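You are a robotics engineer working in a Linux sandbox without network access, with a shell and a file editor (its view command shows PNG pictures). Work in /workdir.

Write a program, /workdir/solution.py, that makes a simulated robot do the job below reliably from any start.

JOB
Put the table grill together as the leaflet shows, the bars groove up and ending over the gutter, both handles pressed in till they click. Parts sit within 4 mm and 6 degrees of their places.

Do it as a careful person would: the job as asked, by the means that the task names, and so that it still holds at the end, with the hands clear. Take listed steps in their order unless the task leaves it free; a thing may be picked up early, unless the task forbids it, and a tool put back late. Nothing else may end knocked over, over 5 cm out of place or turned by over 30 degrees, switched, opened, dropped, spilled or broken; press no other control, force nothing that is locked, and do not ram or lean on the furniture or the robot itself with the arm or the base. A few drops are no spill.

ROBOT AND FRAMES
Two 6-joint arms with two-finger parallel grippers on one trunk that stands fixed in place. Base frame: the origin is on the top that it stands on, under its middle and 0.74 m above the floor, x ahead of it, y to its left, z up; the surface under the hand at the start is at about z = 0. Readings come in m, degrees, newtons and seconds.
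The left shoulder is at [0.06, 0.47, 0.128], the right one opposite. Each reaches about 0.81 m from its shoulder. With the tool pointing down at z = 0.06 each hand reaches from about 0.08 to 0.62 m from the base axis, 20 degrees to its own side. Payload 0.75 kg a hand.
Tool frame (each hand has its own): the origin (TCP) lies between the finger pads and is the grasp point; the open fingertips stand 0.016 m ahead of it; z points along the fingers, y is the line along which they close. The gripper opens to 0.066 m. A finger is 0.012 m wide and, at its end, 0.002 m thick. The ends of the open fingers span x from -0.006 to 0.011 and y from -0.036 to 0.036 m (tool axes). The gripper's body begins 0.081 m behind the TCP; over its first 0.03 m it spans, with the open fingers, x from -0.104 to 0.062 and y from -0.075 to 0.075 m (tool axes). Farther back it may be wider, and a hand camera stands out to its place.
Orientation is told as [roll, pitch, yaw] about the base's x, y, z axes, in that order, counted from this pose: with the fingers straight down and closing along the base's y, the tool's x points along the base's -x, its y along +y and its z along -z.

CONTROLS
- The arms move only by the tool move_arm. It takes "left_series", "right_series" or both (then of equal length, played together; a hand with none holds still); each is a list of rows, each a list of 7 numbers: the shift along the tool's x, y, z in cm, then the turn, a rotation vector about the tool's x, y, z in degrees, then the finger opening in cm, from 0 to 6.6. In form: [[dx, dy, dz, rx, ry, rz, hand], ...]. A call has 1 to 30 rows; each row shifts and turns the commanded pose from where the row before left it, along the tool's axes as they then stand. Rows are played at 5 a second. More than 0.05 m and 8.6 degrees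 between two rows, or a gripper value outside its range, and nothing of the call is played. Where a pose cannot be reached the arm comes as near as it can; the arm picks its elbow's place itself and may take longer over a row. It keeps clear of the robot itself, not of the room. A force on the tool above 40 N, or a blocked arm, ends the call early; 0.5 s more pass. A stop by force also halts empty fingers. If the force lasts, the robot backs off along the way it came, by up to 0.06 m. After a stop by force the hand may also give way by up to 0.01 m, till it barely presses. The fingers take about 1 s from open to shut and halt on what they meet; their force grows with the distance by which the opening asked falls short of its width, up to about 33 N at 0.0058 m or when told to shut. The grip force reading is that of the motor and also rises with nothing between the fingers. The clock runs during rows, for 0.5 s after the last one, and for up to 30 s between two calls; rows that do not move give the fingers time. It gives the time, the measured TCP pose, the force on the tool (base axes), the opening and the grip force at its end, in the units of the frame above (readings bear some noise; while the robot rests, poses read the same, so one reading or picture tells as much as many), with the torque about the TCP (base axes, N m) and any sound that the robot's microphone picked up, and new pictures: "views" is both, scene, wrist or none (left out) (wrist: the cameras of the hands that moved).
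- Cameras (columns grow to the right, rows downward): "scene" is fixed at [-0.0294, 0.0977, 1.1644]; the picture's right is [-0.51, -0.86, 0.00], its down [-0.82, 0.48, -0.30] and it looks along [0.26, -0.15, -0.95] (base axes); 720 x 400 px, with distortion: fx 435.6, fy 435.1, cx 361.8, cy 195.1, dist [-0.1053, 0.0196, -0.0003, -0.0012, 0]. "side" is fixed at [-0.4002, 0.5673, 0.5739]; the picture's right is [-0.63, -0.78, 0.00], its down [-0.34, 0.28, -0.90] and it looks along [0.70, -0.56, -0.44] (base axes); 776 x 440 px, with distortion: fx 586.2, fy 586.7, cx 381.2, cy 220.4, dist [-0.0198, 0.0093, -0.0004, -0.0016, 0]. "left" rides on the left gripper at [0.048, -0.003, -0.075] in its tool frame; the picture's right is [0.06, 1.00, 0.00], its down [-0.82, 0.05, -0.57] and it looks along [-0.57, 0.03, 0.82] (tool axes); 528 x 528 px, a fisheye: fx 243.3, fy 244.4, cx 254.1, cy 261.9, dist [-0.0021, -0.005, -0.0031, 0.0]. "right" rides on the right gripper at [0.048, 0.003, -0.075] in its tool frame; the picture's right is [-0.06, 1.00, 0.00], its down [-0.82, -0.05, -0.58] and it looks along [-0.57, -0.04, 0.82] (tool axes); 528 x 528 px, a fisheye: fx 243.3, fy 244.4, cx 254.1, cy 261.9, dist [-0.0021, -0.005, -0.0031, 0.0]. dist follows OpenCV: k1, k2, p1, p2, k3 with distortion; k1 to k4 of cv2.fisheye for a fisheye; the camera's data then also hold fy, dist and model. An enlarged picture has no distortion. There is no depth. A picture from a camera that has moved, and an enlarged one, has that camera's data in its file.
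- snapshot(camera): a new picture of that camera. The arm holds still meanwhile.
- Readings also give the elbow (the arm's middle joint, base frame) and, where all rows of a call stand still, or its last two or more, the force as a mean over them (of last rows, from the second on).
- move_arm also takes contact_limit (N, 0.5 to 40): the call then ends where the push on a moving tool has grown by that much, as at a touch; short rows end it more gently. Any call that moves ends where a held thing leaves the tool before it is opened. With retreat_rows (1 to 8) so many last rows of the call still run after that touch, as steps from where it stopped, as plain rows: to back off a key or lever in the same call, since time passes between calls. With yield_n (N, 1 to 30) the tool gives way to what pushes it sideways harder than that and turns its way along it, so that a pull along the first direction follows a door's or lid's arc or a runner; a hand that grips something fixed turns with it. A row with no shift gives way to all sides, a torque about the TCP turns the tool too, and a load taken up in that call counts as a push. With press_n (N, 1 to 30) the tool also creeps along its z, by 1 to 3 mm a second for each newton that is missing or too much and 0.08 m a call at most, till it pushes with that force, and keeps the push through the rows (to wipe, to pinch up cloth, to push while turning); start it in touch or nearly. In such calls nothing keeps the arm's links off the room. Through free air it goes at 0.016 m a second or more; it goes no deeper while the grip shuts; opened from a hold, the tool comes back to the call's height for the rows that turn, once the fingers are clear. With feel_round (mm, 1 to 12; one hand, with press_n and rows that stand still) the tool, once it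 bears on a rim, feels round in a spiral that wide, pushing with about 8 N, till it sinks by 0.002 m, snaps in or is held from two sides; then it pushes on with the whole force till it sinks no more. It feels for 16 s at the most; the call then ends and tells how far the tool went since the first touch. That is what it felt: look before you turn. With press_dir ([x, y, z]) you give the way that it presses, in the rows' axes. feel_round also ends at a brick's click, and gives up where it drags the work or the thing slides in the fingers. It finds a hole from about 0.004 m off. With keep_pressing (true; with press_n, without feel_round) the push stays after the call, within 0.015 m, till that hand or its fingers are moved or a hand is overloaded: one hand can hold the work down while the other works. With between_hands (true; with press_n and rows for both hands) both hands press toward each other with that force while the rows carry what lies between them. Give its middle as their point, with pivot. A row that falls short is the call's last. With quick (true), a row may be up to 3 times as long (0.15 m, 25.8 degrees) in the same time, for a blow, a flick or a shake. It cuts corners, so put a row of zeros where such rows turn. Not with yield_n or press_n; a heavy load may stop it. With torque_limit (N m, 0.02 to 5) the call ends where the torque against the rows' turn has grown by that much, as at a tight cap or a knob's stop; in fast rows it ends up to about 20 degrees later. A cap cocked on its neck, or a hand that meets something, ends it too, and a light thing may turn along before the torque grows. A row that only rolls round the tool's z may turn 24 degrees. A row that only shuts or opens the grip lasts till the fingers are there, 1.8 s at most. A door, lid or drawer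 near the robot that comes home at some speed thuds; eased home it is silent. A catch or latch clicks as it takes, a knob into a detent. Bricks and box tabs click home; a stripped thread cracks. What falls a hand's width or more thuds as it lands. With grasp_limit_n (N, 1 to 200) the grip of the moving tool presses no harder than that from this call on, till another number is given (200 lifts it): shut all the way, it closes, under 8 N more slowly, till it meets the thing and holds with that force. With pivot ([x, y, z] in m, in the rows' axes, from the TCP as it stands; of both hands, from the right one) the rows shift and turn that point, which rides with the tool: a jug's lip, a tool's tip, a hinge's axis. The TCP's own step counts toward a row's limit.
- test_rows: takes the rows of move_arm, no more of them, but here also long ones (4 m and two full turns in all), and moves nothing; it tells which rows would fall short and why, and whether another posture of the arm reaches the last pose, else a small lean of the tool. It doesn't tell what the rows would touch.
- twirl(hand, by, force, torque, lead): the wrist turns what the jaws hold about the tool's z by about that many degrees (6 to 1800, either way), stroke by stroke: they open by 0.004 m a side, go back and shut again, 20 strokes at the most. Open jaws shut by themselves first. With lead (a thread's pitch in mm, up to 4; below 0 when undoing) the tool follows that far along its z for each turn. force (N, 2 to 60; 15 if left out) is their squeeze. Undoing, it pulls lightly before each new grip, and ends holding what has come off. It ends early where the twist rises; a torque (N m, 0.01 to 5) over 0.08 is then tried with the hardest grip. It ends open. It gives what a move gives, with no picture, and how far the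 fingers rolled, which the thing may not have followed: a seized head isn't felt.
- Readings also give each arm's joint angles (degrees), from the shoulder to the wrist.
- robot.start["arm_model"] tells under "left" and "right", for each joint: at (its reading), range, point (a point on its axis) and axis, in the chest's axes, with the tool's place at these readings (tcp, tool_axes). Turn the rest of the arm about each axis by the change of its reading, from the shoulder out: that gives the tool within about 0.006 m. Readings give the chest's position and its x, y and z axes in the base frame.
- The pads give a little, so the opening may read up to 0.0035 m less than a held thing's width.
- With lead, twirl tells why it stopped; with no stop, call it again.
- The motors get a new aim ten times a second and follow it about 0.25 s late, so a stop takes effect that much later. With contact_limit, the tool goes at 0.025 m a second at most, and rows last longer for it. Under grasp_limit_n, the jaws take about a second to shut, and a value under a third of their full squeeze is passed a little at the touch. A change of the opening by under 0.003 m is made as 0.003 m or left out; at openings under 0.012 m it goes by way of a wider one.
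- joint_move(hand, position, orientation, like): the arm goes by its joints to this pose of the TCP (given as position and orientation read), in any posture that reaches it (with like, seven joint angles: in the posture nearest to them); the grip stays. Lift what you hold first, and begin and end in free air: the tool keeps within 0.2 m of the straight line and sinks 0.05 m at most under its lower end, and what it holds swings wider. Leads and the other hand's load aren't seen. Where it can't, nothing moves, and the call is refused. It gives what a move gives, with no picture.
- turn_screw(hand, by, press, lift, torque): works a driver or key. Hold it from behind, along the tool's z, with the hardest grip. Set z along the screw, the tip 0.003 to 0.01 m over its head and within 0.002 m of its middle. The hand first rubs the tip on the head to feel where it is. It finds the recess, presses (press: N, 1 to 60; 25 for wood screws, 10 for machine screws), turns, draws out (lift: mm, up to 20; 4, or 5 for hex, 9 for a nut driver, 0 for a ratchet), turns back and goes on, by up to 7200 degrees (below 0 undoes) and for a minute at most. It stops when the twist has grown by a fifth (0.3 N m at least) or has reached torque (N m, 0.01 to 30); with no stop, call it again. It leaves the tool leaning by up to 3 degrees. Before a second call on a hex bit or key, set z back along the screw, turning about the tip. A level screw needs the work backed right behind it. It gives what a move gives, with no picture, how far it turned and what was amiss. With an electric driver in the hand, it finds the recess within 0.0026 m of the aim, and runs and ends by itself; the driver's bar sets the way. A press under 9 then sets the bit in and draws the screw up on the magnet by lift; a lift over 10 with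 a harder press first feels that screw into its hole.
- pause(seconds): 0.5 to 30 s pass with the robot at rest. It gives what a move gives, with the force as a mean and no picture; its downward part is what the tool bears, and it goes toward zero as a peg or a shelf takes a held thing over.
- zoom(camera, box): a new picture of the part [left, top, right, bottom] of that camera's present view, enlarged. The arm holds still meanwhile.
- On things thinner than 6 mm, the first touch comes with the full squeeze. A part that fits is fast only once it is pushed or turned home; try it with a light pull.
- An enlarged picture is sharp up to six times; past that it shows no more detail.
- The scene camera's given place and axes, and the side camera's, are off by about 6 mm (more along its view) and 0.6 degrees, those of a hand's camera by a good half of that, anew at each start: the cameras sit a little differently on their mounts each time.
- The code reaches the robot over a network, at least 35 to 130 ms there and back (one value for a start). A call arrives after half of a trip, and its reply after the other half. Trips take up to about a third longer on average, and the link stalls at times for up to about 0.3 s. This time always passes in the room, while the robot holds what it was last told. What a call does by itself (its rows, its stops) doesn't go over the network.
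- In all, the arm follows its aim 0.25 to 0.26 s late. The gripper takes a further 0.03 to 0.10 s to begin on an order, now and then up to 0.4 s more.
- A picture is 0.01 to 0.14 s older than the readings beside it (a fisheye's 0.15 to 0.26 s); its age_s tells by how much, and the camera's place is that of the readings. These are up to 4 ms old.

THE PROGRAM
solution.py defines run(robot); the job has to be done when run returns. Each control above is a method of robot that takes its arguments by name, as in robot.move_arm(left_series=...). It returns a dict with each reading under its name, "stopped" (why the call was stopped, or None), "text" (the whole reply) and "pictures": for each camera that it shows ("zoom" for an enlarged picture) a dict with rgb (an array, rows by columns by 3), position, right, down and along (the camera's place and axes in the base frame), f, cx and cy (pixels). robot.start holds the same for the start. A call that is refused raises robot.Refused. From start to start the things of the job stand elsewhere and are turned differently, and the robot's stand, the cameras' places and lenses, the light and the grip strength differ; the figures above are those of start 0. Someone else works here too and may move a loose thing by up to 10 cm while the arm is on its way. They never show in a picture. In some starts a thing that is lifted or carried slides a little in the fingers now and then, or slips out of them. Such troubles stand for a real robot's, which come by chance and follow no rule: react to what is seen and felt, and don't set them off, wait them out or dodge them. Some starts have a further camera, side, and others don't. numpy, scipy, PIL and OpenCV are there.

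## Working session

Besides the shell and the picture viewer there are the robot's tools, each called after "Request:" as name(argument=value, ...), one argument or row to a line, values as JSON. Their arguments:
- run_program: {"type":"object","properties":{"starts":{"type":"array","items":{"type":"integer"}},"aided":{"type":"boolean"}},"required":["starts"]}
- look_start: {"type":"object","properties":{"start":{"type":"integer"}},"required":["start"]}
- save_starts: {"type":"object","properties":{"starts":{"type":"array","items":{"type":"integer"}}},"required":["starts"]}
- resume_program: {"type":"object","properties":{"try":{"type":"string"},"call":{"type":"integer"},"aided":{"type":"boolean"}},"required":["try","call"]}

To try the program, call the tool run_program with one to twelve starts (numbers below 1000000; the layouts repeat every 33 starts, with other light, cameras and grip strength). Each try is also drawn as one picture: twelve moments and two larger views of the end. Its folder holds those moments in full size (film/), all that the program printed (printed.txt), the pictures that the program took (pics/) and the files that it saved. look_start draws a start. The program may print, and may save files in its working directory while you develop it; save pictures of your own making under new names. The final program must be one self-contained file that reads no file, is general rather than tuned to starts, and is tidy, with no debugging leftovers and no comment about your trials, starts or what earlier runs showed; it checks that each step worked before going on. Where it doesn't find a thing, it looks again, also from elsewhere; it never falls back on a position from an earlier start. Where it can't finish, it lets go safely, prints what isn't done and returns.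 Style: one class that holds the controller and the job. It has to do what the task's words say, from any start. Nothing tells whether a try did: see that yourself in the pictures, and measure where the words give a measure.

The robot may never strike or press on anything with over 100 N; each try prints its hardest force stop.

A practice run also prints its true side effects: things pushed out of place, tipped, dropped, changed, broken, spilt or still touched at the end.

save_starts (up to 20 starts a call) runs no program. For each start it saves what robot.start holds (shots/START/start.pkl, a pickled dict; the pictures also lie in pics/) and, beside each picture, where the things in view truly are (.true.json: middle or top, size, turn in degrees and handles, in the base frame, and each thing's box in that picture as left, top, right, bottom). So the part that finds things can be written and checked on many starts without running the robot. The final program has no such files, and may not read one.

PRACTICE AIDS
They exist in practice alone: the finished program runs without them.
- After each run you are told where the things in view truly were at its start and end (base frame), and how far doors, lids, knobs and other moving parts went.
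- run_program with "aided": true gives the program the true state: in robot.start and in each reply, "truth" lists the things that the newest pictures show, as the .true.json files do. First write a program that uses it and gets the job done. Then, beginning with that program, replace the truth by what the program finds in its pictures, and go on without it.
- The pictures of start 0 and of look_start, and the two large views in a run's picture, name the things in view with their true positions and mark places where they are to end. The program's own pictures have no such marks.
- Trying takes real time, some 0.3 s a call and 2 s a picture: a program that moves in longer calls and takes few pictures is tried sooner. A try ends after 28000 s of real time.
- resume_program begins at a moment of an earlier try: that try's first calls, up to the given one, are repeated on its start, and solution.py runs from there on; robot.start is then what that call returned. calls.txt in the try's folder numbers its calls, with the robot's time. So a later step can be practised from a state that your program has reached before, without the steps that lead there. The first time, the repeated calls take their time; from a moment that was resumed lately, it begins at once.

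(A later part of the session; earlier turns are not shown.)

Request:
run_program(
  starts=[2,34,35,37,38,40,41,42,45,46,48,51],
  aided=true,
)

```text
start 2: the program ran to its end; ended at 2021 s after 966 calls; force stops 4, the hardest at 50 N; side effects: none; picture: runs/039_start2/film.png
truly, at the start (base frame, m): grill firebox middle [0.267, 0.077, 0.051], turned -178.0 degrees; fire brick middle [0.383, -0.112, 0.01], turned 2.0 degrees; fire brick middle [0.307, -0.185, 0.01], turned 2.0 degrees; ember pan middle [0.179, -0.295, 0.01], turned -178.0 degrees; grease cup middle [0.48, 0.019, 0.017], turned -44.0 degrees; grease gutter middle [0.48, -0.297, 0.009], turned -176.0 degrees; notched rail middle [0.426, 0.392, 0.002], turned -90.0 degrees; notched rail middle [0.51, 0.4, 0.02], turned -90.0 degrees; grooved grill bar middle [0.259, 0.59, 0.009], turned -163.0 degrees; grooved grill bar middle [0.315, 0.457, 0.019], turned -90.0 degrees; grooved grill bar middle [0.315, 0.419, 0.019], turned -90.0 degrees; grooved grill bar middle [0.571, 0.363, 0.009], turned 15.0 degrees; grooved grill bar middle [0.315, 0.343, 0.019], turned -90.0 degrees; grooved grill bar middle [0.315, 0.305, 0.019], turned -90.0 degrees; wooden grill handle middle [0.525, 0.231, 0.007], turned 91.0 degrees; wooden grill handle middle [0.555, 0.021, 0.007], turned 177.0 degrees
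truly, at the end (base frame, m): grill firebox middle [0.267, 0.077, 0.051], turned -179.0 degrees; fire brick middle [0.265, 0.089, 0.042], turned -179.0 degrees; fire brick middle [0.269, 0.02, 0.042], turned -179.0 degrees; ember pan middle [0.266, 0.053, 0.062], turned 2.0 degrees; grease cup middle [0.169, 0.155, 0.039], turned -1.0 degrees; grease gutter middle [0.267, 0.152, 0.075], turned 1.0 degrees; notched rail middle [0.265, 0.109, 0.093], turned -179.0 degrees; notched rail middle [0.268, 0.0, 0.098], turned 1.0 degrees; grooved grill bar middle [0.171, 0.061, 0.108], turned -179.0 degrees; grooved grill bar middle [0.323, 0.063, 0.108], turned -179.0 degrees; grooved grill bar middle [0.285, 0.062, 0.108], turned 1.0 degrees; grooved grill bar middle [0.361, 0.063, 0.108], turned -179.0 degrees; grooved grill bar middle [0.209, 0.06, 0.108], turned 1.0 degrees; grooved grill bar middle [0.247, 0.061, 0.108], turned 1.0 degrees; wooden grill handle middle [0.401, 0.057, 0.104], turned 2.0 degrees; wooden grill handle middle [0.133, 0.051, 0.104], turned -179.0 degrees
[]

start 34: the program ran to its end; ended at 1476 s after 794 calls; force stops 0; side effects: none; picture: runs/039_start34/film.png
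truly, at the start (base frame, m): grill firebox middle [0.311, 0.049, 0.051], turned 178.0 degrees; fire brick middle [0.188, -0.161, 0.01], turned -10.0 degrees; fire brick middle [0.416, -0.264, 0.01], turned -91.0 degrees; ember pan middle [0.256, -0.384, 0.01], turned 78.0 degrees; grease cup middle [0.592, -0.317, 0.017], turned -88.0 degrees; grease gutter middle [0.516, -0.212, 0.009], turned -89.0 degrees; notched rail middle [0.442, 0.314, 0.015], turned -90.0 degrees; notched rail middle [0.51, 0.3, 0.02], turned -90.0 degrees; grooved grill bar middle [0.315, 0.395, 0.019], turned -90.0 degrees; grooved grill bar middle [0.315, 0.357, 0.019], turned -90.0 degrees; grooved grill bar middle [0.315, 0.319, 0.019], turned -90.0 degrees; grooved grill bar middle [0.615, 0.361, 0.009], turned 16.0 degrees; grooved grill bar middle [0.315, 0.243, 0.019], turned -90.0 degrees; grooved grill bar middle [0.315, 0.205, 0.019], turned -90.0 degrees; wooden grill handle middle [0.525, 0.043, 0.04], turned -90.0 degrees; wooden grill handle middle [0.536, 0.103, 0.007], turned -154.0 degrees
truly, at the end (base frame, m): grill firebox middle [0.311, 0.049, 0.051], turned 178.0 degrees; fire brick middle [0.31, -0.008, 0.042], turned -2.0 degrees; fire brick middle [0.31, 0.061, 0.042], turned 178.0 degrees; ember pan middle [0.309, 0.027, 0.062], turned -2.0 degrees; grease cup middle [0.218, 0.134, 0.039], turned 14.0 degrees; grease gutter middle [0.315, 0.124, 0.075], turned 178.0 degrees; notched rail middle [0.312, 0.081, 0.093], turned -2.0 degrees; notched rail middle [0.309, -0.028, 0.098], turned -2.0 degrees; grooved grill bar middle [0.292, 0.035, 0.108], turned -2.0 degrees; grooved grill bar middle [0.368, 0.033, 0.108], turned -2.0 degrees; grooved grill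 bar middle [0.33, 0.033, 0.108], turned 178.0 degrees; grooved grill bar middle [0.406, 0.029, 0.108], turned -2.0 degrees; grooved grill bar middle [0.254, 0.035, 0.108], turned -2.0 degrees; grooved grill bar middle [0.216, 0.036, 0.108], turned -2.0 degrees; wooden grill handle middle [0.444, 0.022, 0.104], turned -2.0 degrees; wooden grill handle middle [0.176, 0.031, 0.104], turned 179.0 degrees
[]

start 35: the program ran to its end; ended at 2150 s after 1070 calls; force stops 0; side effects: none; picture: runs/039_start35/film.png
truly, at the start (base frame, m): grill firebox middle [0.267, 0.077, 0.051], turned -178.0 degrees; fire brick middle [0.383, -0.112, 0.01], turned 2.0 degrees; fire brick middle [0.307, -0.185, 0.01], turned 2.0 degrees; ember pan middle [0.179, -0.295, 0.01], turned -178.0 degrees; grease cup middle [0.48, 0.019, 0.017], turned -44.0 degrees; grease gutter middle [0.48, -0.297, 0.009], turned -176.0 degrees; notched rail middle [0.426, 0.392, 0.002], turned -90.0 degrees; notched rail middle [0.51, 0.4, 0.02], turned -90.0 degrees; grooved grill bar middle [0.259, 0.59, 0.009], turned -163.0 degrees; grooved grill bar middle [0.315, 0.457, 0.019], turned -90.0 degrees; grooved grill bar middle [0.315, 0.419, 0.019], turned -90.0 degrees; grooved grill bar middle [0.571, 0.363, 0.009], turned 15.0 degrees; grooved grill bar middle [0.315, 0.343, 0.019], turned -90.0 degrees; grooved grill bar middle [0.315, 0.305, 0.019], turned -90.0 degrees; wooden grill handle middle [0.525, 0.231, 0.007], turned 91.0 degrees; wooden grill handle middle [0.555, 0.021, 0.007], turned 177.0 degrees
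truly, at the end (base frame, m): grill firebox middle [0.265, 0.071, 0.051], turned -179.0 degrees; fire brick middle [0.264, 0.083, 0.042], turned -179.0 degrees; fire brick middle [0.267, 0.013, 0.042], turned 1.0 degrees; ember pan middle [0.266, 0.048, 0.062], turned 1.0 degrees; grease cup middle [0.168, 0.149, 0.039], turned -44.0 degrees; grease gutter middle [0.265, 0.146, 0.075], turned 1.0 degrees; notched rail middle [0.264, 0.103, 0.093], turned 1.0 degrees; notched rail middle [0.267, -0.006, 0.098], turned 1.0 degrees; grooved grill bar middle [0.322, 0.057, 0.108], turned -179.0 degrees; grooved grill bar middle [0.284, 0.055, 0.108], turned -179.0 degrees; grooved grill bar middle [0.17, 0.053, 0.108], turned -179.0 degrees; grooved grill bar middle [0.36, 0.056, 0.108], turned -179.0 degrees; grooved grill bar middle [0.208, 0.053, 0.108], turned 1.0 degrees; grooved grill bar middle [0.246, 0.056, 0.108], turned -179.0 degrees; wooden grill handle middle [0.399, 0.051, 0.104], turned -179.0 degrees; wooden grill handle middle [0.131, 0.045, 0.104], turned 1.0 degrees
[]

start 37: the program ran to its end; ended at 3404 s after 1784 calls; force stops 1, the hardest at 56 N; side effects: none; picture: runs/039_start37/film.png
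truly, at the start (base frame, m): grill firebox middle [0.33, 0.029, 0.051], turned -88.0 degrees; fire brick middle [0.34, -0.19, 0.01], turned 3.0 degrees; fire brick middle [0.337, -0.284, 0.01], turned -12.0 degrees; ember pan middle [0.358, -0.478, 0.01], turned 69.0 degrees; grease cup middle [0.58, -0.268, 0.017], turned 99.0 degrees; grease gutter middle [0.5, -0.196, 0.009], turned 92.0 degrees; notched rail middle [0.46, 0.3, 0.02], turned -90.0 degrees; notched rail middle [0.549, 0.313, 0.015], turned -99.0 degrees; grooved grill bar middle [0.347, 0.448, 0.007], turned -48.0 degrees; grooved grill bar middle [0.315, 0.357, 0.019], turned -90.0 degrees; grooved grill bar middle [0.315, 0.319, 0.019], turned -90.0 degrees; grooved grill bar middle [0.315, 0.281, 0.019], turned -90.0 degrees; grooved grill bar middle [0.315, 0.243, 0.019], turned -90.0 degrees; grooved grill bar middle [0.315, 0.205, 0.019], turned -90.0 degrees; wooden grill handle middle [0.525, 0.043, 0.04], turned -90.0 degrees; wooden grill handle middle [0.548, 0.131, 0.007], turned 19.0 degrees
truly, at the end (base frame, m): grill firebox middle [0.33, 0.03, 0.051], turned -88.0 degrees; fire brick middle [0.318, 0.03, 0.042], turned -88.0 degrees; fire brick middle [0.387, 0.03, 0.042], turned 92.0 degrees; ember pan middle [0.352, 0.031, 0.062], turned -88.0 degrees; grease cup middle [0.251, -0.07, 0.039], turned 115.0 degrees; grease gutter middle [0.254, 0.027, 0.075], turned 91.0 degrees; notched rail middle [0.298, 0.029, 0.093], turned 92.0 degrees; notched rail middle [0.407, 0.031, 0.098], turned -88.0 degrees; grooved grill bar middle [0.349, -0.065, 0.108], turned -89.0 degrees; grooved grill bar middle [0.342, 0.125, 0.108], turned -89.0 degrees; grooved grill bar middle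 [0.345, 0.087, 0.108], turned 91.0 degrees; grooved grill bar middle [0.344, 0.049, 0.108], turned 91.0 degrees; grooved grill bar middle [0.345, 0.011, 0.108], turned 91.0 degrees; grooved grill bar middle [0.347, -0.027, 0.108], turned 91.0 degrees; wooden grill handle middle [0.352, 0.138, 0.089], turned 87.0 degrees; wooden grill handle middle [0.356, -0.104, 0.104], turned 92.0 degrees
['handle 1']

start 38: the program ran to its end; ended at 1693 s after 858 calls; force stops 0; side effects: none; picture: runs/039_start38/film.png
truly, at the start (base frame, m): grill firebox middle [0.339, -0.1, 0.051], turned -95.0 degrees; fire brick middle [0.287, -0.298, 0.01], turned -3.0 degrees; fire brick middle [0.32, -0.382, 0.01], turned 0.0 degrees; ember pan middle [0.323, -0.518, 0.01], turned -19.0 degrees; grease cup middle [0.523, -0.453, 0.017], turned 19.0 degrees; grease gutter middle [0.533, -0.299, 0.009], turned -81.0 degrees; notched rail middle [0.46, 0.2, 0.02], turned -90.0 degrees; notched rail middle [0.51, 0.2, 0.02], turned -90.0 degrees; grooved grill bar middle [0.315, 0.295, 0.019], turned -90.0 degrees; grooved grill bar middle [0.262, 0.39, 0.009], turned 85.0 degrees; grooved grill bar middle [0.315, 0.219, 0.019], turned -90.0 degrees; grooved grill bar middle [0.315, 0.181, 0.019], turned -90.0 degrees; grooved grill bar middle [0.315, 0.143, 0.019], turned -90.0 degrees; grooved grill bar middle [0.655, 0.249, 0.009], turned 23.0 degrees; wooden grill handle middle [0.552, -0.005, 0.007], turned -175.0 degrees; wooden grill handle middle [0.567, -0.202, 0.007], turned -91.0 degrees
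truly, at the end (base frame, m): grill firebox middle [0.339, -0.1, 0.051], turned -95.0 degrees; fire brick middle [0.396, -0.106, 0.042], turned -95.0 degrees; fire brick middle [0.327, -0.097, 0.042], turned 85.0 degrees; ember pan middle [0.362, -0.101, 0.062], turned 85.0 degrees; grease cup middle [0.25, -0.188, 0.039], turned 13.0 degrees; grease gutter middle [0.262, -0.093, 0.075], turned 85.0 degrees; notched rail middle [0.307, -0.096, 0.093], turned -95.0 degrees; notched rail middle [0.416, -0.105, 0.098], turned -95.0 degrees; grooved grill bar middle [0.362, -0.006, 0.108], turned 85.0 degrees; grooved grill bar middle [0.359, -0.044, 0.108], turned -95.0 degrees; grooved grill bar middle [0.345, -0.195, 0.108], turned 85.0 degrees; grooved grill bar middle [0.349, -0.157, 0.108], turned -95.0 degrees; grooved grill bar middle [0.35, -0.119, 0.108], turned 85.0 degrees; grooved grill bar middle [0.355, -0.081, 0.108], turned 85.0 degrees; wooden grill handle middle [0.35, -0.235, 0.104], turned 86.0 degrees; wooden grill handle middle [0.372, 0.032, 0.104], turned 86.0 degrees
[]

start 40: the program ran to its end; ended at 1535 s after 779 calls; force stops 0; side effects: none; picture: runs/039_start40/film.png
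truly, at the start (base frame, m): grill firebox middle [0.233, 0.093, 0.051], turned -16.0 degrees; fire brick middle [0.321, -0.091, 0.01], turned 0.0 degrees; fire brick middle [0.24, -0.193, 0.01], turned 10.0 degrees; ember pan middle [0.291, -0.379, 0.01], turned -165.0 degrees; grease cup middle [0.469, -0.064, 0.017], turned 74.0 degrees; grease gutter middle [0.502, -0.216, 0.009], turned -64.0 degrees; notched rail middle [0.46, 0.4, 0.02], turned -90.0 degrees; notched rail middle [0.51, 0.4, 0.02], turned -90.0 degrees; grooved grill bar middle [0.388, 0.618, 0.009], turned -56.0 degrees; grooved grill bar middle [0.315, 0.457, 0.019], turned -90.0 degrees; grooved grill bar middle [0.315, 0.419, 0.019], turned -90.0 degrees; grooved grill bar middle [0.315, 0.381, 0.019], turned -90.0 degrees; grooved grill bar middle [0.315, 0.343, 0.019], turned -90.0 degrees; grooved grill bar middle [0.569, 0.35, 0.009], turned 5.0 degrees; wooden grill handle middle [0.565, -0.011, 0.007], turned 12.0 degrees; wooden grill handle middle [0.459, 0.226, 0.007], turned 170.0 degrees
truly, at the end (base frame, m): grill firebox middle [0.233, 0.094, 0.051], turned -17.0 degrees; fire brick middle [0.228, 0.083, 0.042], turned 163.0 degrees; fire brick middle [0.25, 0.149, 0.042], turned 163.0 degrees; ember pan middle [0.24, 0.115, 0.062], turned 163.0 degrees; grease cup middle [0.301, -0.012, 0.039], turned 179.0 degrees; grease gutter middle [0.21, 0.021, 0.075], turned 164.0 degrees; notched rail middle [0.223, 0.063, 0.093], turned 163.0 degrees; notched rail middle [0.256, 0.168, 0.098], turned 163.0 degrees; grooved grill bar middle [0.182, 0.124, 0.108], turned -17.0 degrees; grooved grill bar middle [0.328, 0.082, 0.108], turned 163.0 degrees; grooved grill bar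 middle [0.292, 0.092, 0.108], turned -17.0 degrees; grooved grill bar middle [0.256, 0.104, 0.108], turned 163.0 degrees; grooved grill bar middle [0.219, 0.114, 0.108], turned 163.0 degrees; grooved grill bar middle [0.146, 0.134, 0.108], turned -17.0 degrees; wooden grill handle middle [0.111, 0.154, 0.104], turned 163.0 degrees; wooden grill handle middle [0.368, 0.077, 0.104], turned -16.0 degrees
[]

start 41: the program ran to its end; ended at 1433 s after 756 calls; force stops 0; side effects: none; picture: runs/039_start41/film.png
truly, at the start (base frame, m): grill firebox middle [0.233, 0.04, 0.051], turned -86.0 degrees; fire brick middle [0.27, -0.15, 0.01], turned 0.0 degrees; fire brick middle [0.148, -0.224, 0.01], turned -4.0 degrees; ember pan middle [0.299, -0.377, 0.01], turned -161.0 degrees; grease cup middle [0.662, -0.118, 0.017], turned 37.0 degrees; grease gutter middle [0.497, -0.193, 0.009], turned -92.0 degrees; notched rail middle [0.4, 0.362, 0.02], turned -84.0 degrees; notched rail middle [0.487, 0.367, 0.015], turned -85.0 degrees; grooved grill bar middle [0.239, 0.526, 0.007], turned -115.0 degrees; grooved grill bar middle [0.265, 0.407, 0.019], turned -90.0 degrees; grooved grill bar middle [0.265, 0.369, 0.019], turned -90.0 degrees; grooved grill bar middle [0.265, 0.331, 0.019], turned -90.0 degrees; grooved grill bar middle [0.265, 0.293, 0.019], turned -90.0 degrees; grooved grill bar middle [0.265, 0.255, 0.019], turned -90.0 degrees; wooden grill handle middle [0.414, 0.144, 0.007], turned -130.0 degrees; wooden grill handle middle [0.432, -0.026, 0.007], turned 162.0 degrees
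truly, at the end (base frame, m): grill firebox middle [0.233, 0.04, 0.051], turned -86.0 degrees; fire brick middle [0.291, 0.042, 0.042], turned -86.0 degrees; fire brick middle [0.22, 0.04, 0.042], turned -86.0 degrees; ember pan middle [0.256, 0.042, 0.062], turned -86.0 degrees; grease cup middle [0.159, -0.061, 0.039], turned 10.0 degrees; grease gutter middle [0.156, 0.035, 0.075], turned 94.0 degrees; notched rail middle [0.201, 0.038, 0.093], turned -86.0 degrees; notched rail middle [0.31, 0.045, 0.098], turned 94.0 degrees; grooved grill bar middle [0.256, -0.053, 0.108], turned -86.0 degrees; grooved grill bar middle [0.248, 0.061, 0.108], turned -86.0 degrees; grooved grill bar middle [0.252, -0.015, 0.108], turned -86.0 degrees; grooved grill bar middle [0.249, 0.022, 0.108], turned -86.0 degrees; grooved grill bar middle [0.244, 0.136, 0.108], turned -86.0 degrees; grooved grill bar middle [0.246, 0.098, 0.108], turned 94.0 degrees; wooden grill handle middle [0.265, -0.092, 0.104], turned 94.0 degrees; wooden grill handle middle [0.247, 0.175, 0.104], turned -86.0 degrees
[]

start 42: the program ran to its end; ended at 2031 s after 1065 calls; force stops 0; side effects: none; picture: runs/039_start42/film.png
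truly, at the start (base frame, m): grill firebox middle [0.299, 0.013, 0.051], turned 171.0 degrees; fire brick middle [0.215, -0.205, 0.01], turned 2.0 degrees; fire brick middle [0.324, -0.294, 0.01], turned 0.0 degrees; ember pan middle [0.389, -0.408, 0.01], turned -9.0 degrees; grease cup middle [0.443, -0.186, 0.017], turned -148.0 degrees; grease gutter middle [0.555, -0.179, 0.009], turned 106.0 degrees; notched rail middle [0.44, 0.287, 0.015], turned -89.0 degrees; notched rail middle [0.51, 0.3, 0.02], turned -90.0 degrees; grooved grill bar middle [0.453, 0.504, 0.009], turned -66.0 degrees; grooved grill bar middle [0.315, 0.357, 0.019], turned -90.0 degrees; grooved grill bar middle [0.315, 0.319, 0.019], turned -90.0 degrees; grooved grill bar middle [0.315, 0.281, 0.019], turned -90.0 degrees; grooved grill bar middle [0.315, 0.243, 0.019], turned -90.0 degrees; grooved grill bar middle [0.315, 0.205, 0.019], turned -90.0 degrees; wooden grill handle middle [0.613, 0.237, 0.008], turned -80.0 degrees; wooden grill handle middle [0.575, 0.373, 0.007], turned -93.0 degrees
truly, at the end (base frame, m): grill firebox middle [0.21, 0.053, 0.051], turned 172.0 degrees; fire brick middle [0.201, -0.003, 0.042], turned 172.0 degrees; fire brick middle [0.211, 0.066, 0.042], turned 172.0 degrees; ember pan middle [0.207, 0.031, 0.062], turned 172.0 degrees; grease cup middle [0.127, 0.147, 0.039], turned -79.0 degrees; grease gutter middle [0.22, 0.129, 0.075], turned -8.0 degrees; notched rail middle [0.214, 0.085, 0.093], turned -8.0 degrees; notched rail middle [0.198, -0.024, 0.098], turned -8.0 degrees; grooved grill bar middle [0.301, 0.024, 0.108], turned 172.0 degrees; grooved grill bar middle [0.113, 0.05, 0.108], turned 172.0 degrees; grooved grill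 bar middle [0.151, 0.047, 0.108], turned 172.0 degrees; grooved grill bar middle [0.188, 0.04, 0.108], turned -8.0 degrees; grooved grill bar middle [0.226, 0.035, 0.108], turned -8.0 degrees; grooved grill bar middle [0.264, 0.03, 0.108], turned 172.0 degrees; wooden grill handle middle [0.074, 0.05, 0.104], turned 172.0 degrees; wooden grill handle middle [0.34, 0.012, 0.104], turned -8.0 degrees
[]

start 45: the program ran to its end; ended at 1948 s after 980 calls; force stops 0; side effects: none; picture: runs/039_start45/film.png
truly, at the start (base frame, m): grill firebox middle [0.266, 0.028, 0.051], turned 1.0 degrees; fire brick middle [0.36, -0.161, 0.01], turned 0.0 degrees; fire brick middle [0.286, -0.235, 0.01], turned -3.0 degrees; ember pan middle [0.411, -0.418, 0.01], turned -78.0 degrees; grease cup middle [0.553, -0.041, 0.017], turned 38.0 degrees; grease gutter middle [0.544, -0.228, 0.009], turned -85.0 degrees; notched rail middle [0.433, 0.376, 0.015], turned -93.0 degrees; notched rail middle [0.51, 0.35, 0.02], turned -90.0 degrees; grooved grill bar middle [0.592, 0.41, 0.009], turned 16.0 degrees; grooved grill bar middle [0.226, 0.489, 0.009], turned 146.0 degrees; grooved grill bar middle [0.315, 0.369, 0.019], turned -90.0 degrees; grooved grill bar middle [0.315, 0.331, 0.019], turned -90.0 degrees; grooved grill bar middle [0.422, 0.175, 0.009], turned 92.0 degrees; grooved grill bar middle [0.315, 0.255, 0.019], turned -90.0 degrees; wooden grill handle middle [0.525, 0.093, 0.04], turned -90.0 degrees; wooden grill handle middle [0.6, 0.072, 0.016], turned 180.0 degrees
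truly, at the end (base frame, m): grill firebox middle [0.266, 0.028, 0.051], turned 1.0 degrees; fire brick middle [0.265, 0.085, 0.042], turned 1.0 degrees; fire brick middle [0.265, 0.016, 0.042], turned 1.0 degrees; ember pan middle [0.264, 0.051, 0.062], turned -179.0 degrees; grease cup middle [0.362, -0.052, 0.039], turned 111.0 degrees; grease gutter middle [0.267, -0.048, 0.075], turned -179.0 degrees; notched rail middle [0.263, 0.105, 0.098], turned -179.0 degrees; notched rail middle [0.266, -0.005, 0.093], turned -179.0 degrees; grooved grill bar middle [0.36, 0.044, 0.108], turned -179.0 degrees; grooved grill bar middle [0.322, 0.043, 0.108], turned -179.0 degrees; grooved grill bar middle [0.208, 0.042, 0.108], turned -179.0 degrees; grooved grill bar middle [0.246, 0.043, 0.108], turned -179.0 degrees; grooved grill bar middle [0.284, 0.044, 0.108], turned -179.0 degrees; grooved grill bar middle [0.17, 0.041, 0.108], turned -179.0 degrees; wooden grill handle middle [0.131, 0.048, 0.104], turned -180.0 degrees; wooden grill handle middle [0.399, 0.053, 0.104], turned 1.0 degrees
[]

start 46: the program ran to its end; ended at 1356 s after 711 calls; force stops 0; side effects: none; picture: runs/039_start46/film.png
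truly, at the start (base frame, m): grill firebox middle [0.244, 0.003, 0.051], turned -96.0 degrees; fire brick middle [0.228, -0.205, 0.01], turned -3.0 degrees; fire brick middle [0.261, -0.286, 0.01], turned 5.0 degrees; ember pan middle [0.287, -0.431, 0.01], turned -177.0 degrees; grease cup middle [0.401, -0.319, 0.017], turned 175.0 degrees; grease gutter middle [0.476, -0.277, 0.009], turned -98.0 degrees; notched rail middle [0.41, 0.3, 0.02], turned -90.0 degrees; notched rail middle [0.486, 0.3, 0.015], turned -93.0 degrees; grooved grill bar middle [0.265, 0.395, 0.019], turned -90.0 degrees; grooved grill bar middle [0.265, 0.357, 0.019], turned -90.0 degrees; grooved grill bar middle [0.367, 0.5, 0.009], turned 87.0 degrees; grooved grill bar middle [0.265, 0.281, 0.019], turned -90.0 degrees; grooved grill bar middle [0.265, 0.243, 0.019], turned -90.0 degrees; grooved grill bar middle [0.536, 0.239, 0.007], turned 0.0 degrees; wooden grill handle middle [0.435, 0.056, 0.02], turned -29.0 degrees; wooden grill handle middle [0.527, -0.102, 0.007], turned 178.0 degrees
truly, at the end (base frame, m): grill firebox middle [0.244, 0.003, 0.051], turned -96.0 degrees; fire brick middle [0.301, -0.005, 0.042], turned -96.0 degrees; fire brick middle [0.232, 0.005, 0.042], turned 84.0 degrees; ember pan middle [0.267, -0.002, 0.062], turned -96.0 degrees; grease cup middle [0.153, -0.083, 0.039], turned 2.0 degrees; grease gutter middle [0.169, 0.012, 0.075], turned -96.0 degrees; notched rail middle [0.212, 0.006, 0.093], turned 84.0 degrees; notched rail middle [0.321, -0.006, 0.098], turned -96.0 degrees; grooved grill bar middle [0.258, -0.018, 0.108], turned 84.0 degrees; grooved grill bar middle [0.253, -0.056, 0.108], turned 84.0 degrees; grooved grill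 bar middle [0.27, 0.096, 0.108], turned 84.0 degrees; grooved grill bar middle [0.262, 0.02, 0.108], turned 84.0 degrees; grooved grill bar middle [0.266, 0.058, 0.108], turned -96.0 degrees; grooved grill bar middle [0.248, -0.093, 0.108], turned 84.0 degrees; wooden grill handle middle [0.281, 0.134, 0.104], turned -96.0 degrees; wooden grill handle middle [0.252, -0.133, 0.104], turned -96.0 degrees
[]

start 48: the program ran to its end; ended at 1385 s after 750 calls; force stops 0; side effects: none; picture: runs/039_start48/film.png
truly, at the start (base frame, m): grill firebox middle [0.325, -0.043, 0.051], turned -86.0 degrees; fire brick middle [0.241, -0.251, 0.01], turned -173.0 degrees; fire brick middle [0.26, -0.338, 0.01], turned 3.0 degrees; ember pan middle [0.29, -0.509, 0.01], turned -49.0 degrees; grease cup middle [0.431, -0.319, 0.017], turned 147.0 degrees; grease gutter middle [0.522, -0.285, 0.009], turned -90.0 degrees; notched rail middle [0.46, 0.25, 0.02], turned -90.0 degrees; notched rail middle [0.532, 0.238, 0.015], turned -90.0 degrees; grooved grill bar middle [0.315, 0.345, 0.019], turned -90.0 degrees; grooved grill bar middle [0.315, 0.307, 0.019], turned -90.0 degrees; grooved grill bar middle [0.315, 0.269, 0.019], turned -90.0 degrees; grooved grill bar middle [0.315, 0.231, 0.019], turned -90.0 degrees; grooved grill bar middle [0.247, 0.412, 0.009], turned -81.0 degrees; grooved grill bar middle [0.315, 0.155, 0.019], turned -90.0 degrees; wooden grill handle middle [0.629, -0.335, 0.007], turned 86.0 degrees; wooden grill handle middle [0.51, -0.119, 0.036], turned 138.0 degrees
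truly, at the end (base frame, m): grill firebox middle [0.325, -0.043, 0.051], turned -86.0 degrees; fire brick middle [0.313, -0.042, 0.042], turned -86.0 degrees; fire brick middle [0.382, -0.04, 0.042], turned -86.0 degrees; ember pan middle [0.348, -0.041, 0.062], turned 94.0 degrees; grease cup middle [0.25, -0.144, 0.039], turned -166.0 degrees; grease gutter middle [0.25, -0.046, 0.075], turned 94.0 degrees; notched rail middle [0.403, -0.037, 0.098], turned -86.0 degrees; notched rail middle [0.293, -0.044, 0.093], turned 94.0 degrees; grooved grill bar middle [0.342, -0.06, 0.108], turned 94.0 degrees; grooved grill bar middle [0.339, -0.022, 0.108], turned 94.0 degrees; grooved grill bar middle [0.336, 0.016, 0.108], turned 94.0 degrees; grooved grill bar middle [0.346, -0.136, 0.108], turned -86.0 degrees; grooved grill bar middle [0.335, 0.054, 0.108], turned 94.0 degrees; grooved grill bar middle [0.344, -0.098, 0.108], turned -86.0 degrees; wooden grill handle middle [0.339, 0.093, 0.104], turned -86.0 degrees; wooden grill handle middle [0.357, -0.175, 0.104], turned 95.0 degrees
[]

start 51: the program ran to its end; ended at 1531 s after 783 calls; force stops 0; side effects: none; picture: runs/039_start51/film.png
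truly, at the start (base frame, m): grill firebox middle [0.267, -0.047, 0.051], turned 180.0 degrees; fire brick middle [0.242, -0.247, 0.01], turned 157.0 degrees; fire brick middle [0.291, -0.389, 0.01], turned -19.0 degrees; ember pan middle [0.292, -0.52, 0.01], turned -6.0 degrees; grease cup middle [0.515, -0.2, 0.017], turned -43.0 degrees; grease gutter middle [0.505, -0.362, 0.009], turned -110.0 degrees; notched rail middle [0.46, 0.2, 0.02], turned -90.0 degrees; notched rail middle [0.509, 0.216, 0.02], turned -90.0 degrees; grooved grill bar middle [0.3, 0.414, 0.009], turned -95.0 degrees; grooved grill bar middle [0.315, 0.257, 0.019], turned -90.0 degrees; grooved grill bar middle [0.315, 0.219, 0.019], turned -90.0 degrees; grooved grill bar middle [0.315, 0.181, 0.019], turned -90.0 degrees; grooved grill bar middle [0.315, 0.143, 0.019], turned -90.0 degrees; grooved grill bar middle [0.315, 0.105, 0.019], turned -90.0 degrees; wooden grill handle middle [0.577, 0.194, 0.007], turned 114.0 degrees; wooden grill handle middle [0.505, -0.007, 0.007], turned -85.0 degrees
truly, at the end (base frame, m): grill firebox middle [0.268, -0.045, 0.051], turned 180.0 degrees; fire brick middle [0.266, -0.032, 0.042], turned 0.0 degrees; fire brick middle [0.268, -0.102, 0.042], turned 180.0 degrees; ember pan middle [0.267, -0.068, 0.062], turned 180.0 degrees; grease cup middle [0.171, 0.037, 0.039], turned -133.0 degrees; grease gutter middle [0.268, 0.033, 0.075], turned 0.0 degrees; notched rail middle [0.267, -0.122, 0.098], turned 180.0 degrees; notched rail middle [0.268, -0.013, 0.093], turned 0.0 degrees; grooved grill bar middle [0.211, -0.059, 0.108], turned 180.0 degrees; grooved grill bar middle [0.363, -0.061, 0.108], turned 0.0 degrees; grooved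 grill bar middle [0.249, -0.061, 0.108], turned 180.0 degrees; grooved grill bar middle [0.287, -0.059, 0.108], turned 0.0 degrees; grooved grill bar middle [0.325, -0.06, 0.108], turned 180.0 degrees; grooved grill bar middle [0.173, -0.06, 0.108], turned 0.0 degrees; wooden grill handle middle [0.133, -0.066, 0.104], turned 0.0 degrees; wooden grill handle middle [0.401, -0.068, 0.104], turned 0.0 degrees
[]
```

```bash
cd /workdir; python3 tools/track.py 039_start{2,34,35,37,38,40,41,42,45,46,48,51}; cat > tools/troubles.sh <<'E'
#!/bin/bash
# only the lines of a digest that are not plain
for s in "$@"; do python3 /workdir/tools/sumrun.py $s 2>/dev/null | awk -v s="$s" '/^==/{p=($2==s)} p' | sed -E 's/\[[-0-9. ]+\] \[[-0-9. ]+\]//; s/PRESS s-?[0-9] <heard: snap> //; s/ +t=[0-9]+//' | grep -Ev "^ [a-z0-9 ]*\[[0-9]+\] (\([^)]*\) )?([LR][0-9]+ )+(HO )*(s-?[0-9] ?){1,2} *$|^ calibrate" | cut -c1-${W:-200}; done
E
chmod +x tools/troubles.sh; tools/troubles.sh 039_start37
```

```text
039_start2 15 brick0(2,1,0) gutter0(-1,2,0) pan0(1,1,0)
039_start34 15 bar0(-1,2,0) gutter0(-1,2,0)
039_start35 15 bar0(0,2,0) bar4(0,2,0) gutter0(-1,2,0)
039_start37 14 bar1(1,2,0) brick1(2,-1,0)
039_start38 15 bar3(-1,-2,0) brick0(-2,1,0)
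039_start40 15 
039_start41 15 bar0(0,3,0) bar1(0,2,0) bar2(-1,2,0) brick1(2,-0,0)
039_start42 15 
039_start45 15 
039_start46 15 brick1(2,-1,0) pan0(3,1,0)
039_start48 15 bar0(-1,2,0) brick0(-2,1,0) gutter0(-2,2,0)
039_start51 15 brick0(2,-0,0) handle1(1,-2,0)
== 039_start37
 ember pan[210] R0 
     !![145] the pan has slipped out of the fingers  pick glide _2    send STOCK (pan:0.76! bar:0.38 n=20) R1 s-0
 bar 4[950] L23 < (left hand): the force on the tool passed its limit at 56 N > 
     !![548] stopped in row 1 (left hand): the force on the tool passed its limit at 56 N (the readings are from after the stop); the commanded L20 s4 s4 s3 s3 s3 s3 s3 s3 s3 s3 s4 s4 s4 s4 s5 s4 s4 s
     !![717] the bar does not go down  install s4 s4 s4 s4 s4 s3 s4 s4 s4 s3 s4 s4 s5 s4 s4 s4 s4 s5 s5 s5 
     !![868] the bar does not go down  install PD s0 STOCK (bar:0.74! bar:0.76! bar:0.38 n=20) L5 s1
 bar 5[1145] 
     !![964] the bar is not where it was seen  inspect STOCK 
     strays 3s [('1.58'  ([357. 97.9 79. ])) ('1.48'  ([349.9 86.2 103.8])) ('1.45'  ([ 88.6 -46.2 5.1])) ('1.45'  ([341. 440.1 25.9]))] truth [( ([ 85. -47. 7.]) 41)] 
     !![995] the bar is not where it was seen  inspect 
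     !![1006] the bar is not where it was seen  inspect (bar:0.38 bar:1.45! n=20) R24 R19 
     !![1044] the fingers did not close on the bar as they should  close_on L19 L23 s-2 
     !![1068] the bar had to be pushed free  pick STOCK (bar:0.38 bar:1.45! n=20) R8 
     !![1108] the fingers land on something  reach_for R11 s1
 bar 6[1212] L19 
     !![1159] the fingers land on something  reach_for L19 HO s1
 handle 2[1781] L0 s19 s18 s19 s19 s-0 
     !![1283] the handle is not at its seat  verify STOCK (han:0.45! han:0.64! bar:0.38 n=21) 
     !![1326] the handle is not where it was seen  inspect STOCK (han:0.42! bar:0.38 n=20) L18 
     !![1368] the fingers land on something  reach_for STOCK (han:0.44! bar:0.38 n=20) L8 
     !![1418] the fingers did not close on the handle as they should  close_on L17 
     !![1441] the fingers did not close on the handle as they should  close_on L19 
     !![1465] the fingers did not close on the handle as they should  close_on STOCK (han:0.44! han:0.44! bar:0.38 n=21) L9 
     !![1518] the fingers did not close on the handle as they should  close_on L6 
     !![1534] the fingers did not close on the handle as they should  close_on L17 
     !![1552] the fingers did not close on the handle as they should  close_on STOCK (han:0.44! han:0.44! han:0.44! bar:0.38 n=22) 
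     !![1591] the handle is not where it was seen  inspect STOCK (han:0.44! han:0.44! bar:0.38 n=21) L3 
     !![1633] the handle has gone  reach_for STOCK (han:0.46! han:0.44 han:0.44! bar:0.38 n=22) 
     !![1671] the handle is not where it was seen  inspect STOCK (han:0.46! han:0.44! bar:0.38 n=21) Linf s-2 
     !![1721] the handle had to be pushed free  pick L13 HO <heard: snap> s-0
 END sim 3[1784]  sim 3404 real 4159
```

```bash
cd /workdir && awk -F'[][]' '$2>=520 && $2<=600' runs/039_start37/dev.txt | grep -v "want\| sink" | cut -c1-230; awk -F'[][]' '$2>=1212 && $2<=1284' runs/039_start37/dev.txt | cut -c1-200
```

```text
[520]    fit weigh/bar n=2 sup 0.69/0.68/0.70 firm 0.68 cnt 261 d [ 0.2 -0.6 -0.4] [-2.6  0.5 -0.2] truth-fit [-3.1 -0.5 -0. ]  others [0.69, 0.69]
[533]    fit seen_at_seat/bar n=2 sup 0.77/0.72/0.82 firm 0.74 cnt 296 d [-1.2  0.1  0.2] [ 0.8  0.  -0.2] truth-fit [-3.8 -0.8 -0.2]  others 
[533]  verify bar 4 bar off seat [-0.1 -1.2  0.2] [-0.   0.8 -0.2]
[533] build_in bar 4 saved t=996 real 1199
[533] pick bar 5
[540]    fit refit/bar n=2 sup 0.85/0.77/0.94 firm 0.80 cnt 203 d [-2.2  3.8 -0.6] [ 0.6  0.7 -0.2] truth-fit [-5.6 -0.6  0.8]  others [0.85, 0.61, 0.58, 0.52, 0.52, 0.46]
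[540]  plan_pick bar bar 5 left cost 23.0 at [-41.4   5.2  18.7] z [ 0.2 -0.7 -0.6]
[544]    fit reach_for/bar n=1 sup 0.77/0.76 firm 0.67 cnt 111 d [-0.5  0.1  0.4] [ 0.1 -0.1  0.2] truth-fit [-5.1 -0.7  0.5]  others 
[548]    TEXT ['stopped in row 1 (left hand): the force on the tool passed its limit at 56 N (the readings are from after the stop); the commanded pose is now the measured one']
[548]  TROUBLE stopped in row 1 (left hand): the force on the tool passed its limit at 56 N (the readings are from after the stop); the commanded pose is now the measured one  ['close_on', '_play2', 'play', 'send']
[548] bar 5: stopped in row 1 (left hand): the force on the tool passed its limit at 56 N (the readings are from after the stop); the commanded pose is now the measured one
[549] pick bar 5
[556]    fit refit/bar n=2 sup 0.79/0.79/0.78 firm 0.78 cnt 241 d [-2.3 -2.3  9.4] [1.  0.1 0.2] truth-fit [-3.6 -0.   0.6]  others [0.8, 0.8, 0.8, 0.8, 0.79, 0.78]
[556]  plan_pick bar bar 5 left cost 19.9 at [-26.9   0.   20.7] z [ 0.9 -0.  -0.5]
[562]    fit reach_for/bar n=1 sup 0.74/0.73 firm 0.55 cnt 82 d [0.9 0.2 0.3] [ 0.3 -0.1  0. ] truth-fit [-4.5 -0.1  0.2]  others 
[566]  close_on left bar gap 23.3
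[567] install left bar 5
[572]    fit weigh/bar n=2 sup 0.78/0.76/0.78 firm 0.57 cnt 126 d [ 0.  -0.4  0.3] [-1.   0.4  0.4] truth-fit [-3.4 -0.6  0. ]  others [0.78, 0.77]
[1212]    fit seen_at_seat/bar n=2 sup 0.77/0.78/0.75 firm 0.75 cnt 302 d [0.9 0.2 0.6] [ 0.1  0.1 -0.7] truth-fit [-2.8  0.1 -0.6]  others 
[1212]  verify bar 6 bar off seat [-0.2  0.9  0.6] [-0.1  0.1 -0.7]
[1212] build_in bar 6 saved t=2167 real 2800
[1212] check_grill 
[1220] pick handle 1
[1226]    fit refit/handle n=2 sup 0.82/0.84/0.78 firm 0.75 cnt 118 d [ 0.1 -0.  -0. ] [14.9 -0.  -0. ] truth-fit [-3.6  0.7  0.2]  others [0.82, 0.81, 0.81, 0.81, 0.81, 0.81]
[1226]  plan_pick handle handle 1 left cost 0.4 at [0.  7.1 7.1] z [ 0.  -0.7 -0.7]
[1231]    fit reach_for/handle n=1 sup 0.79/0.78 firm 0.73 cnt 65 d [-0.1 -0.2 -0.1] [ 0.  -0.3  0.1] truth-fit [-3.7  0.9  0.3]  others 
[1234]  close_on left handle gap 17.4
[1235] install left handle 1
[1243]    fit weigh/handle n=2 sup 0.71/0.72/0.68 firm 0.65 cnt 155 d [-0.1 -0.4  0. ] [ 1.  -0.2 -0.4] truth-fit [-4.   0.5 -0.3]  others [0.71, 0.71]
[1250]  sink left 19.4
[1255]  sink left 18.5
[1261]  sink left 18.6
[1266]  sink left 18.6
[1274]  sink left -0.3
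[1278]    fit seen_at_seat/handle n=2 sup 0.56/0.58/0.54 firm 0.48 cnt 134 d [-5.9  1.5  1. ] [ 0.1 -1.1 -0. ] truth-fit [-4.   6.5 -0.3]  others [0.56, 0.55, 0.49, 0.4, 0.39, 0.38]
[1283]    fit seen_at_seat/handle n=2 sup 0.41/0.53/0.31 firm 0.39 cnt 144 d [-1.5  0.7 -1.8] [-0.3  0.4 -4.3] truth-fit [ 14.8 -25.7 -13.5]  others [0.41, 0.39, 0.36, 0.36, 0.35, 0.35]
[1283]  TROUBLE the handle is not at its seat  ['verify']
[1283] handle 1: the handle is not at its seat
[1283] take_stock 
```

```bash
cd /workdir && ls runs/039_start37/o12[4-9]* runs/039_start37/o1[3-4]* | tr '\n' ' '; cat tools/mont.py | head -20; python3 tools/mont.py /tmp/h37a.jpg 1 0.9 runs/039_start37/o1278* runs/039_start37/o1283*
```

```text
runs/039_start37/o1243_weigh_handle.jpg runs/039_start37/o1278_seen_at_seat_handle.jpg runs/039_start37/o1283_seen_at_seat_handle.jpg runs/039_start37/o1326_refit_handle.jpg runs/039_start37/o1360_refit_handle.jpg runs/039_start37/o1364_reach_for_handle.jpg runs/039_start37/o1408_refit_handle.jpg runs/039_start37/o1412_reach_for_handle.jpg runs/039_start37/o1432_refit_handle.jpg runs/039_start37/o1436_reach_for_handle.jpg runs/039_start37/o1456_refit_handle.jpg runs/039_start37/o1461_reach_for_handle.jpg import sys
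from PIL import Image
def mont(files,out,cols=2,scale=1.0):
    ims=[Image.open(f).convert('RGB') if isinstance(f,str) else Image.fromarray(f) for f in files]
    ims=[i.resize((int(i.width*scale),int(i.height*scale)),Image.LANCZOS) for i in ims]
    w=max(i.width for i in ims);h=max(i.height for i in ims)
    rows=(len(ims)+cols-1)//cols
    M=Image.new('RGB',(w*cols,h*rows))
    for k,i in enumerate(ims): M.paste(i,((k%cols)*w,(k//cols)*h))
    M.save(out)
if __name__=='__main__':
    mont(sys.argv[4:],sys.argv[1],int(sys.argv[2]),float(sys.argv[3]))
```

View /tmp/h37a.jpg

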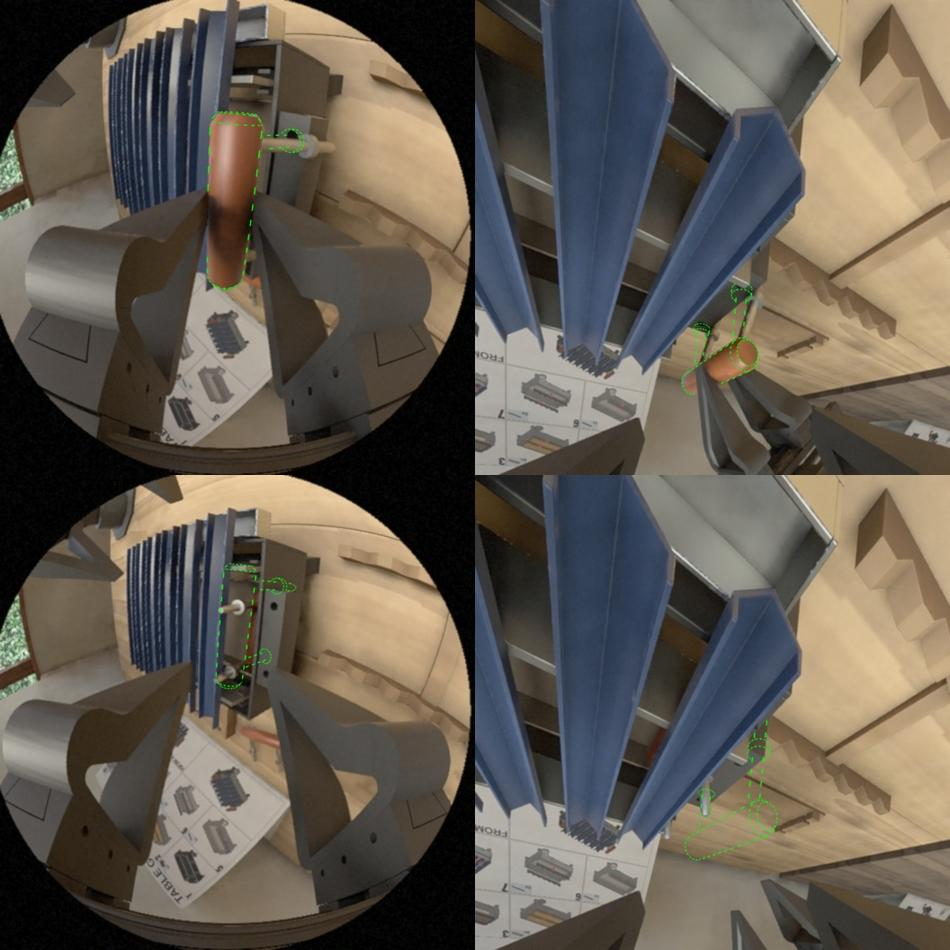

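```bash
cd /workdir && awk -F'[][]' '$2>=1284 && $2<=1600' runs/039_start37/dev.txt | grep "fit\|plan_pick\|close_on\|strays" | cut -c1-200 | sed 's/others.*//'; python3 tools/mont.py /tmp/h37b.jpg 1 0.8 runs/039_start37/o1360* runs/039_start37/o1432*
```

```text
[1326]    fit refit/handle n=3 sup 0.44/0.52/0.39/0.43 firm 0.42 cnt 152 d [ 2.   3.1 -1.3] [-0.1  1.6  0.3] truth-fit [ -7.8  -4.9 -23.6]  
[1360]    fit refit/handle n=2 sup 0.74/0.77/0.67 firm 0.69 cnt 146 d [ 0.1  0.1 -0.1] [-4.6 14.2  0.1] truth-fit [-4.6  0.7  0.6]  
[1360]  plan_pick handle handle 1 left cost 18.3 at [-30.8  10.6 -25. ] z [ 0.3 -1.  -0. ]
[1364]    fit reach_for/handle n=1 sup 0.77/0.76 firm 0.68 cnt 80 d [-0.3  0.4  0.2] [-0.2  0.2 -0. ] truth-fit [-4.2  0.3  0.5]  
[1408]    fit refit/handle n=3 sup 0.43/0.49/0.36/0.47 firm 0.42 cnt 140 d [-0.2 -0.1 -0.2] [-0.6 -3.6 -1. ] truth-fit [-97.3  19.3 -48.3]  
[1408]  plan_pick handle handle 1 left cost 8.3 at [28.  0. 10.] z [ 0. -0. -1.]
[1412]    fit reach_for/handle n=1 sup 0.44/0.44 firm 0.34 cnt 20 d [ 0.3  0.7 -0.6] [-0.4  0.3  0.1] truth-fit [-107.8   36.8  -26.2]  
[1418]  TROUBLE the fingers did not close on the handle as they should  ['close_on']
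[1432]    fit refit/handle n=4 sup 0.43/0.47/0.46/0.45/0.36 firm 0.43 cnt 186 d [-1.8 -0.2 -1.9] [-0.6  1.1  4.3] truth-fit [-104.6   31.8  -61.5]  
[1432]  plan_pick handle handle 1 left cost 16.6 at [-31.1 -11.7 -54.7] z [0.2 0.9 0.3]
[1436]    fit reach_for/handle n=1 sup 0.43/0.44 firm 0.34 cnt 34 d [ 0.8 -1.7  0. ] [ 0.9 -0.3 -0.1] truth-fit [-105.4   33.3  -61.7]  
[1441]  TROUBLE the fingers did not close on the handle as they should  ['close_on']
[1456]    fit refit/handle n=4 sup 0.51/0.57/0.47/0.50/0.48 firm 0.49 cnt 120 d [ 0.1 -2.  -5.4] [-0.9 -8.9 -6.9] truth-fit [-107.3   32.6  -61.7]  
[1456]  plan_pick handle handle 1 left cost 18.8 at [-33.6  -9.6 -57.1] z [0.4 0.7 0.6]
[1461]    fit reach_for/handle n=1 sup 0.44/0.44 firm 0.35 cnt 29 d [-0.4 -0.5 -0. ] [-0.5  0.2  0.4] truth-fit [-106.8   33.2  -61.6]  
[1465]  TROUBLE the fingers did not close on the handle as they should  ['close_on']
[1506]    fit refit/handle n=4 sup 0.48/0.49/0.56/0.43/0.40 firm 0.44 cnt 116 d [-2.   4.2  2.2] [ 4.6 -0.7 -2.4] truth-fit [-109.7   32.4  -35.8]  
[1506]  plan_pick handle handle 1 left cost 9.3 at [30.7 -5.5  9.6] z [-0.3  0.5 -0.8]
[1511]    fit reach_for/handle n=1 sup 0.45/0.46 firm 0.20 cnt 17 d [-0.1  0.5 -0.7] [ 0.3 -0.3 -0.2] truth-fit [-109.6   31.9  -35. ]  
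[1518]  TROUBLE the fingers did not close on the handle as they should  ['close_on']
[1526]    fit refit/handle n=2 sup 0.61/0.58/0.61 firm 0.54 cnt 48 d [-1.1  0.1 -0.4] [0.2 2.4 1.4] truth-fit [-95.4  14.2 -29.8]  
[1526]  plan_pick handle handle 1 left cost 6.1 at [14.7 -9.6  5.5] z [-0.3  0.8 -0.5]
[1531]    fit reach_for/handle n=1 sup 0.46/0.47 firm 0.32 cnt 24 d [-0.  -1.   0.5] [-1.   0.5  0.4] truth-fit [-95.2  15.6 -30.3]  
[1534]  TROUBLE the fingers did not close on the handle as they should  ['close_on']
[1542]    fit refit/handle n=2 sup 0.52/0.51/0.52 firm 0.50 cnt 60 d [0.1 3.  2.8] [ 1.5 -6.7  4. ] truth-fit [-98.   13.3 -35.6]  
[1542]  plan_pick handle handle 1 left cost 17.0 at [ 34.  -10.5 -22.3] z [-0.5  0.8 -0.3]
[1547]    fit reach_for/handle n=1 sup 0.41/0.42 firm 0.38 cnt 38 d [-0.6  0.9 -0.7] [-0.5  0.2  0.2] truth-fit [-97.4  12.7 -35. ]  
[1552]  TROUBLE the fingers did not close on the handle as they should  ['close_on']
[1591]    fit refit/handle n=2 sup 0.51/0.50/0.52 firm 0.44 cnt 51 d [0.7 0.7 0.5] [ 1.2  6.3 -5.8] truth-fit [-106.7   41.9  -43.9]  
```

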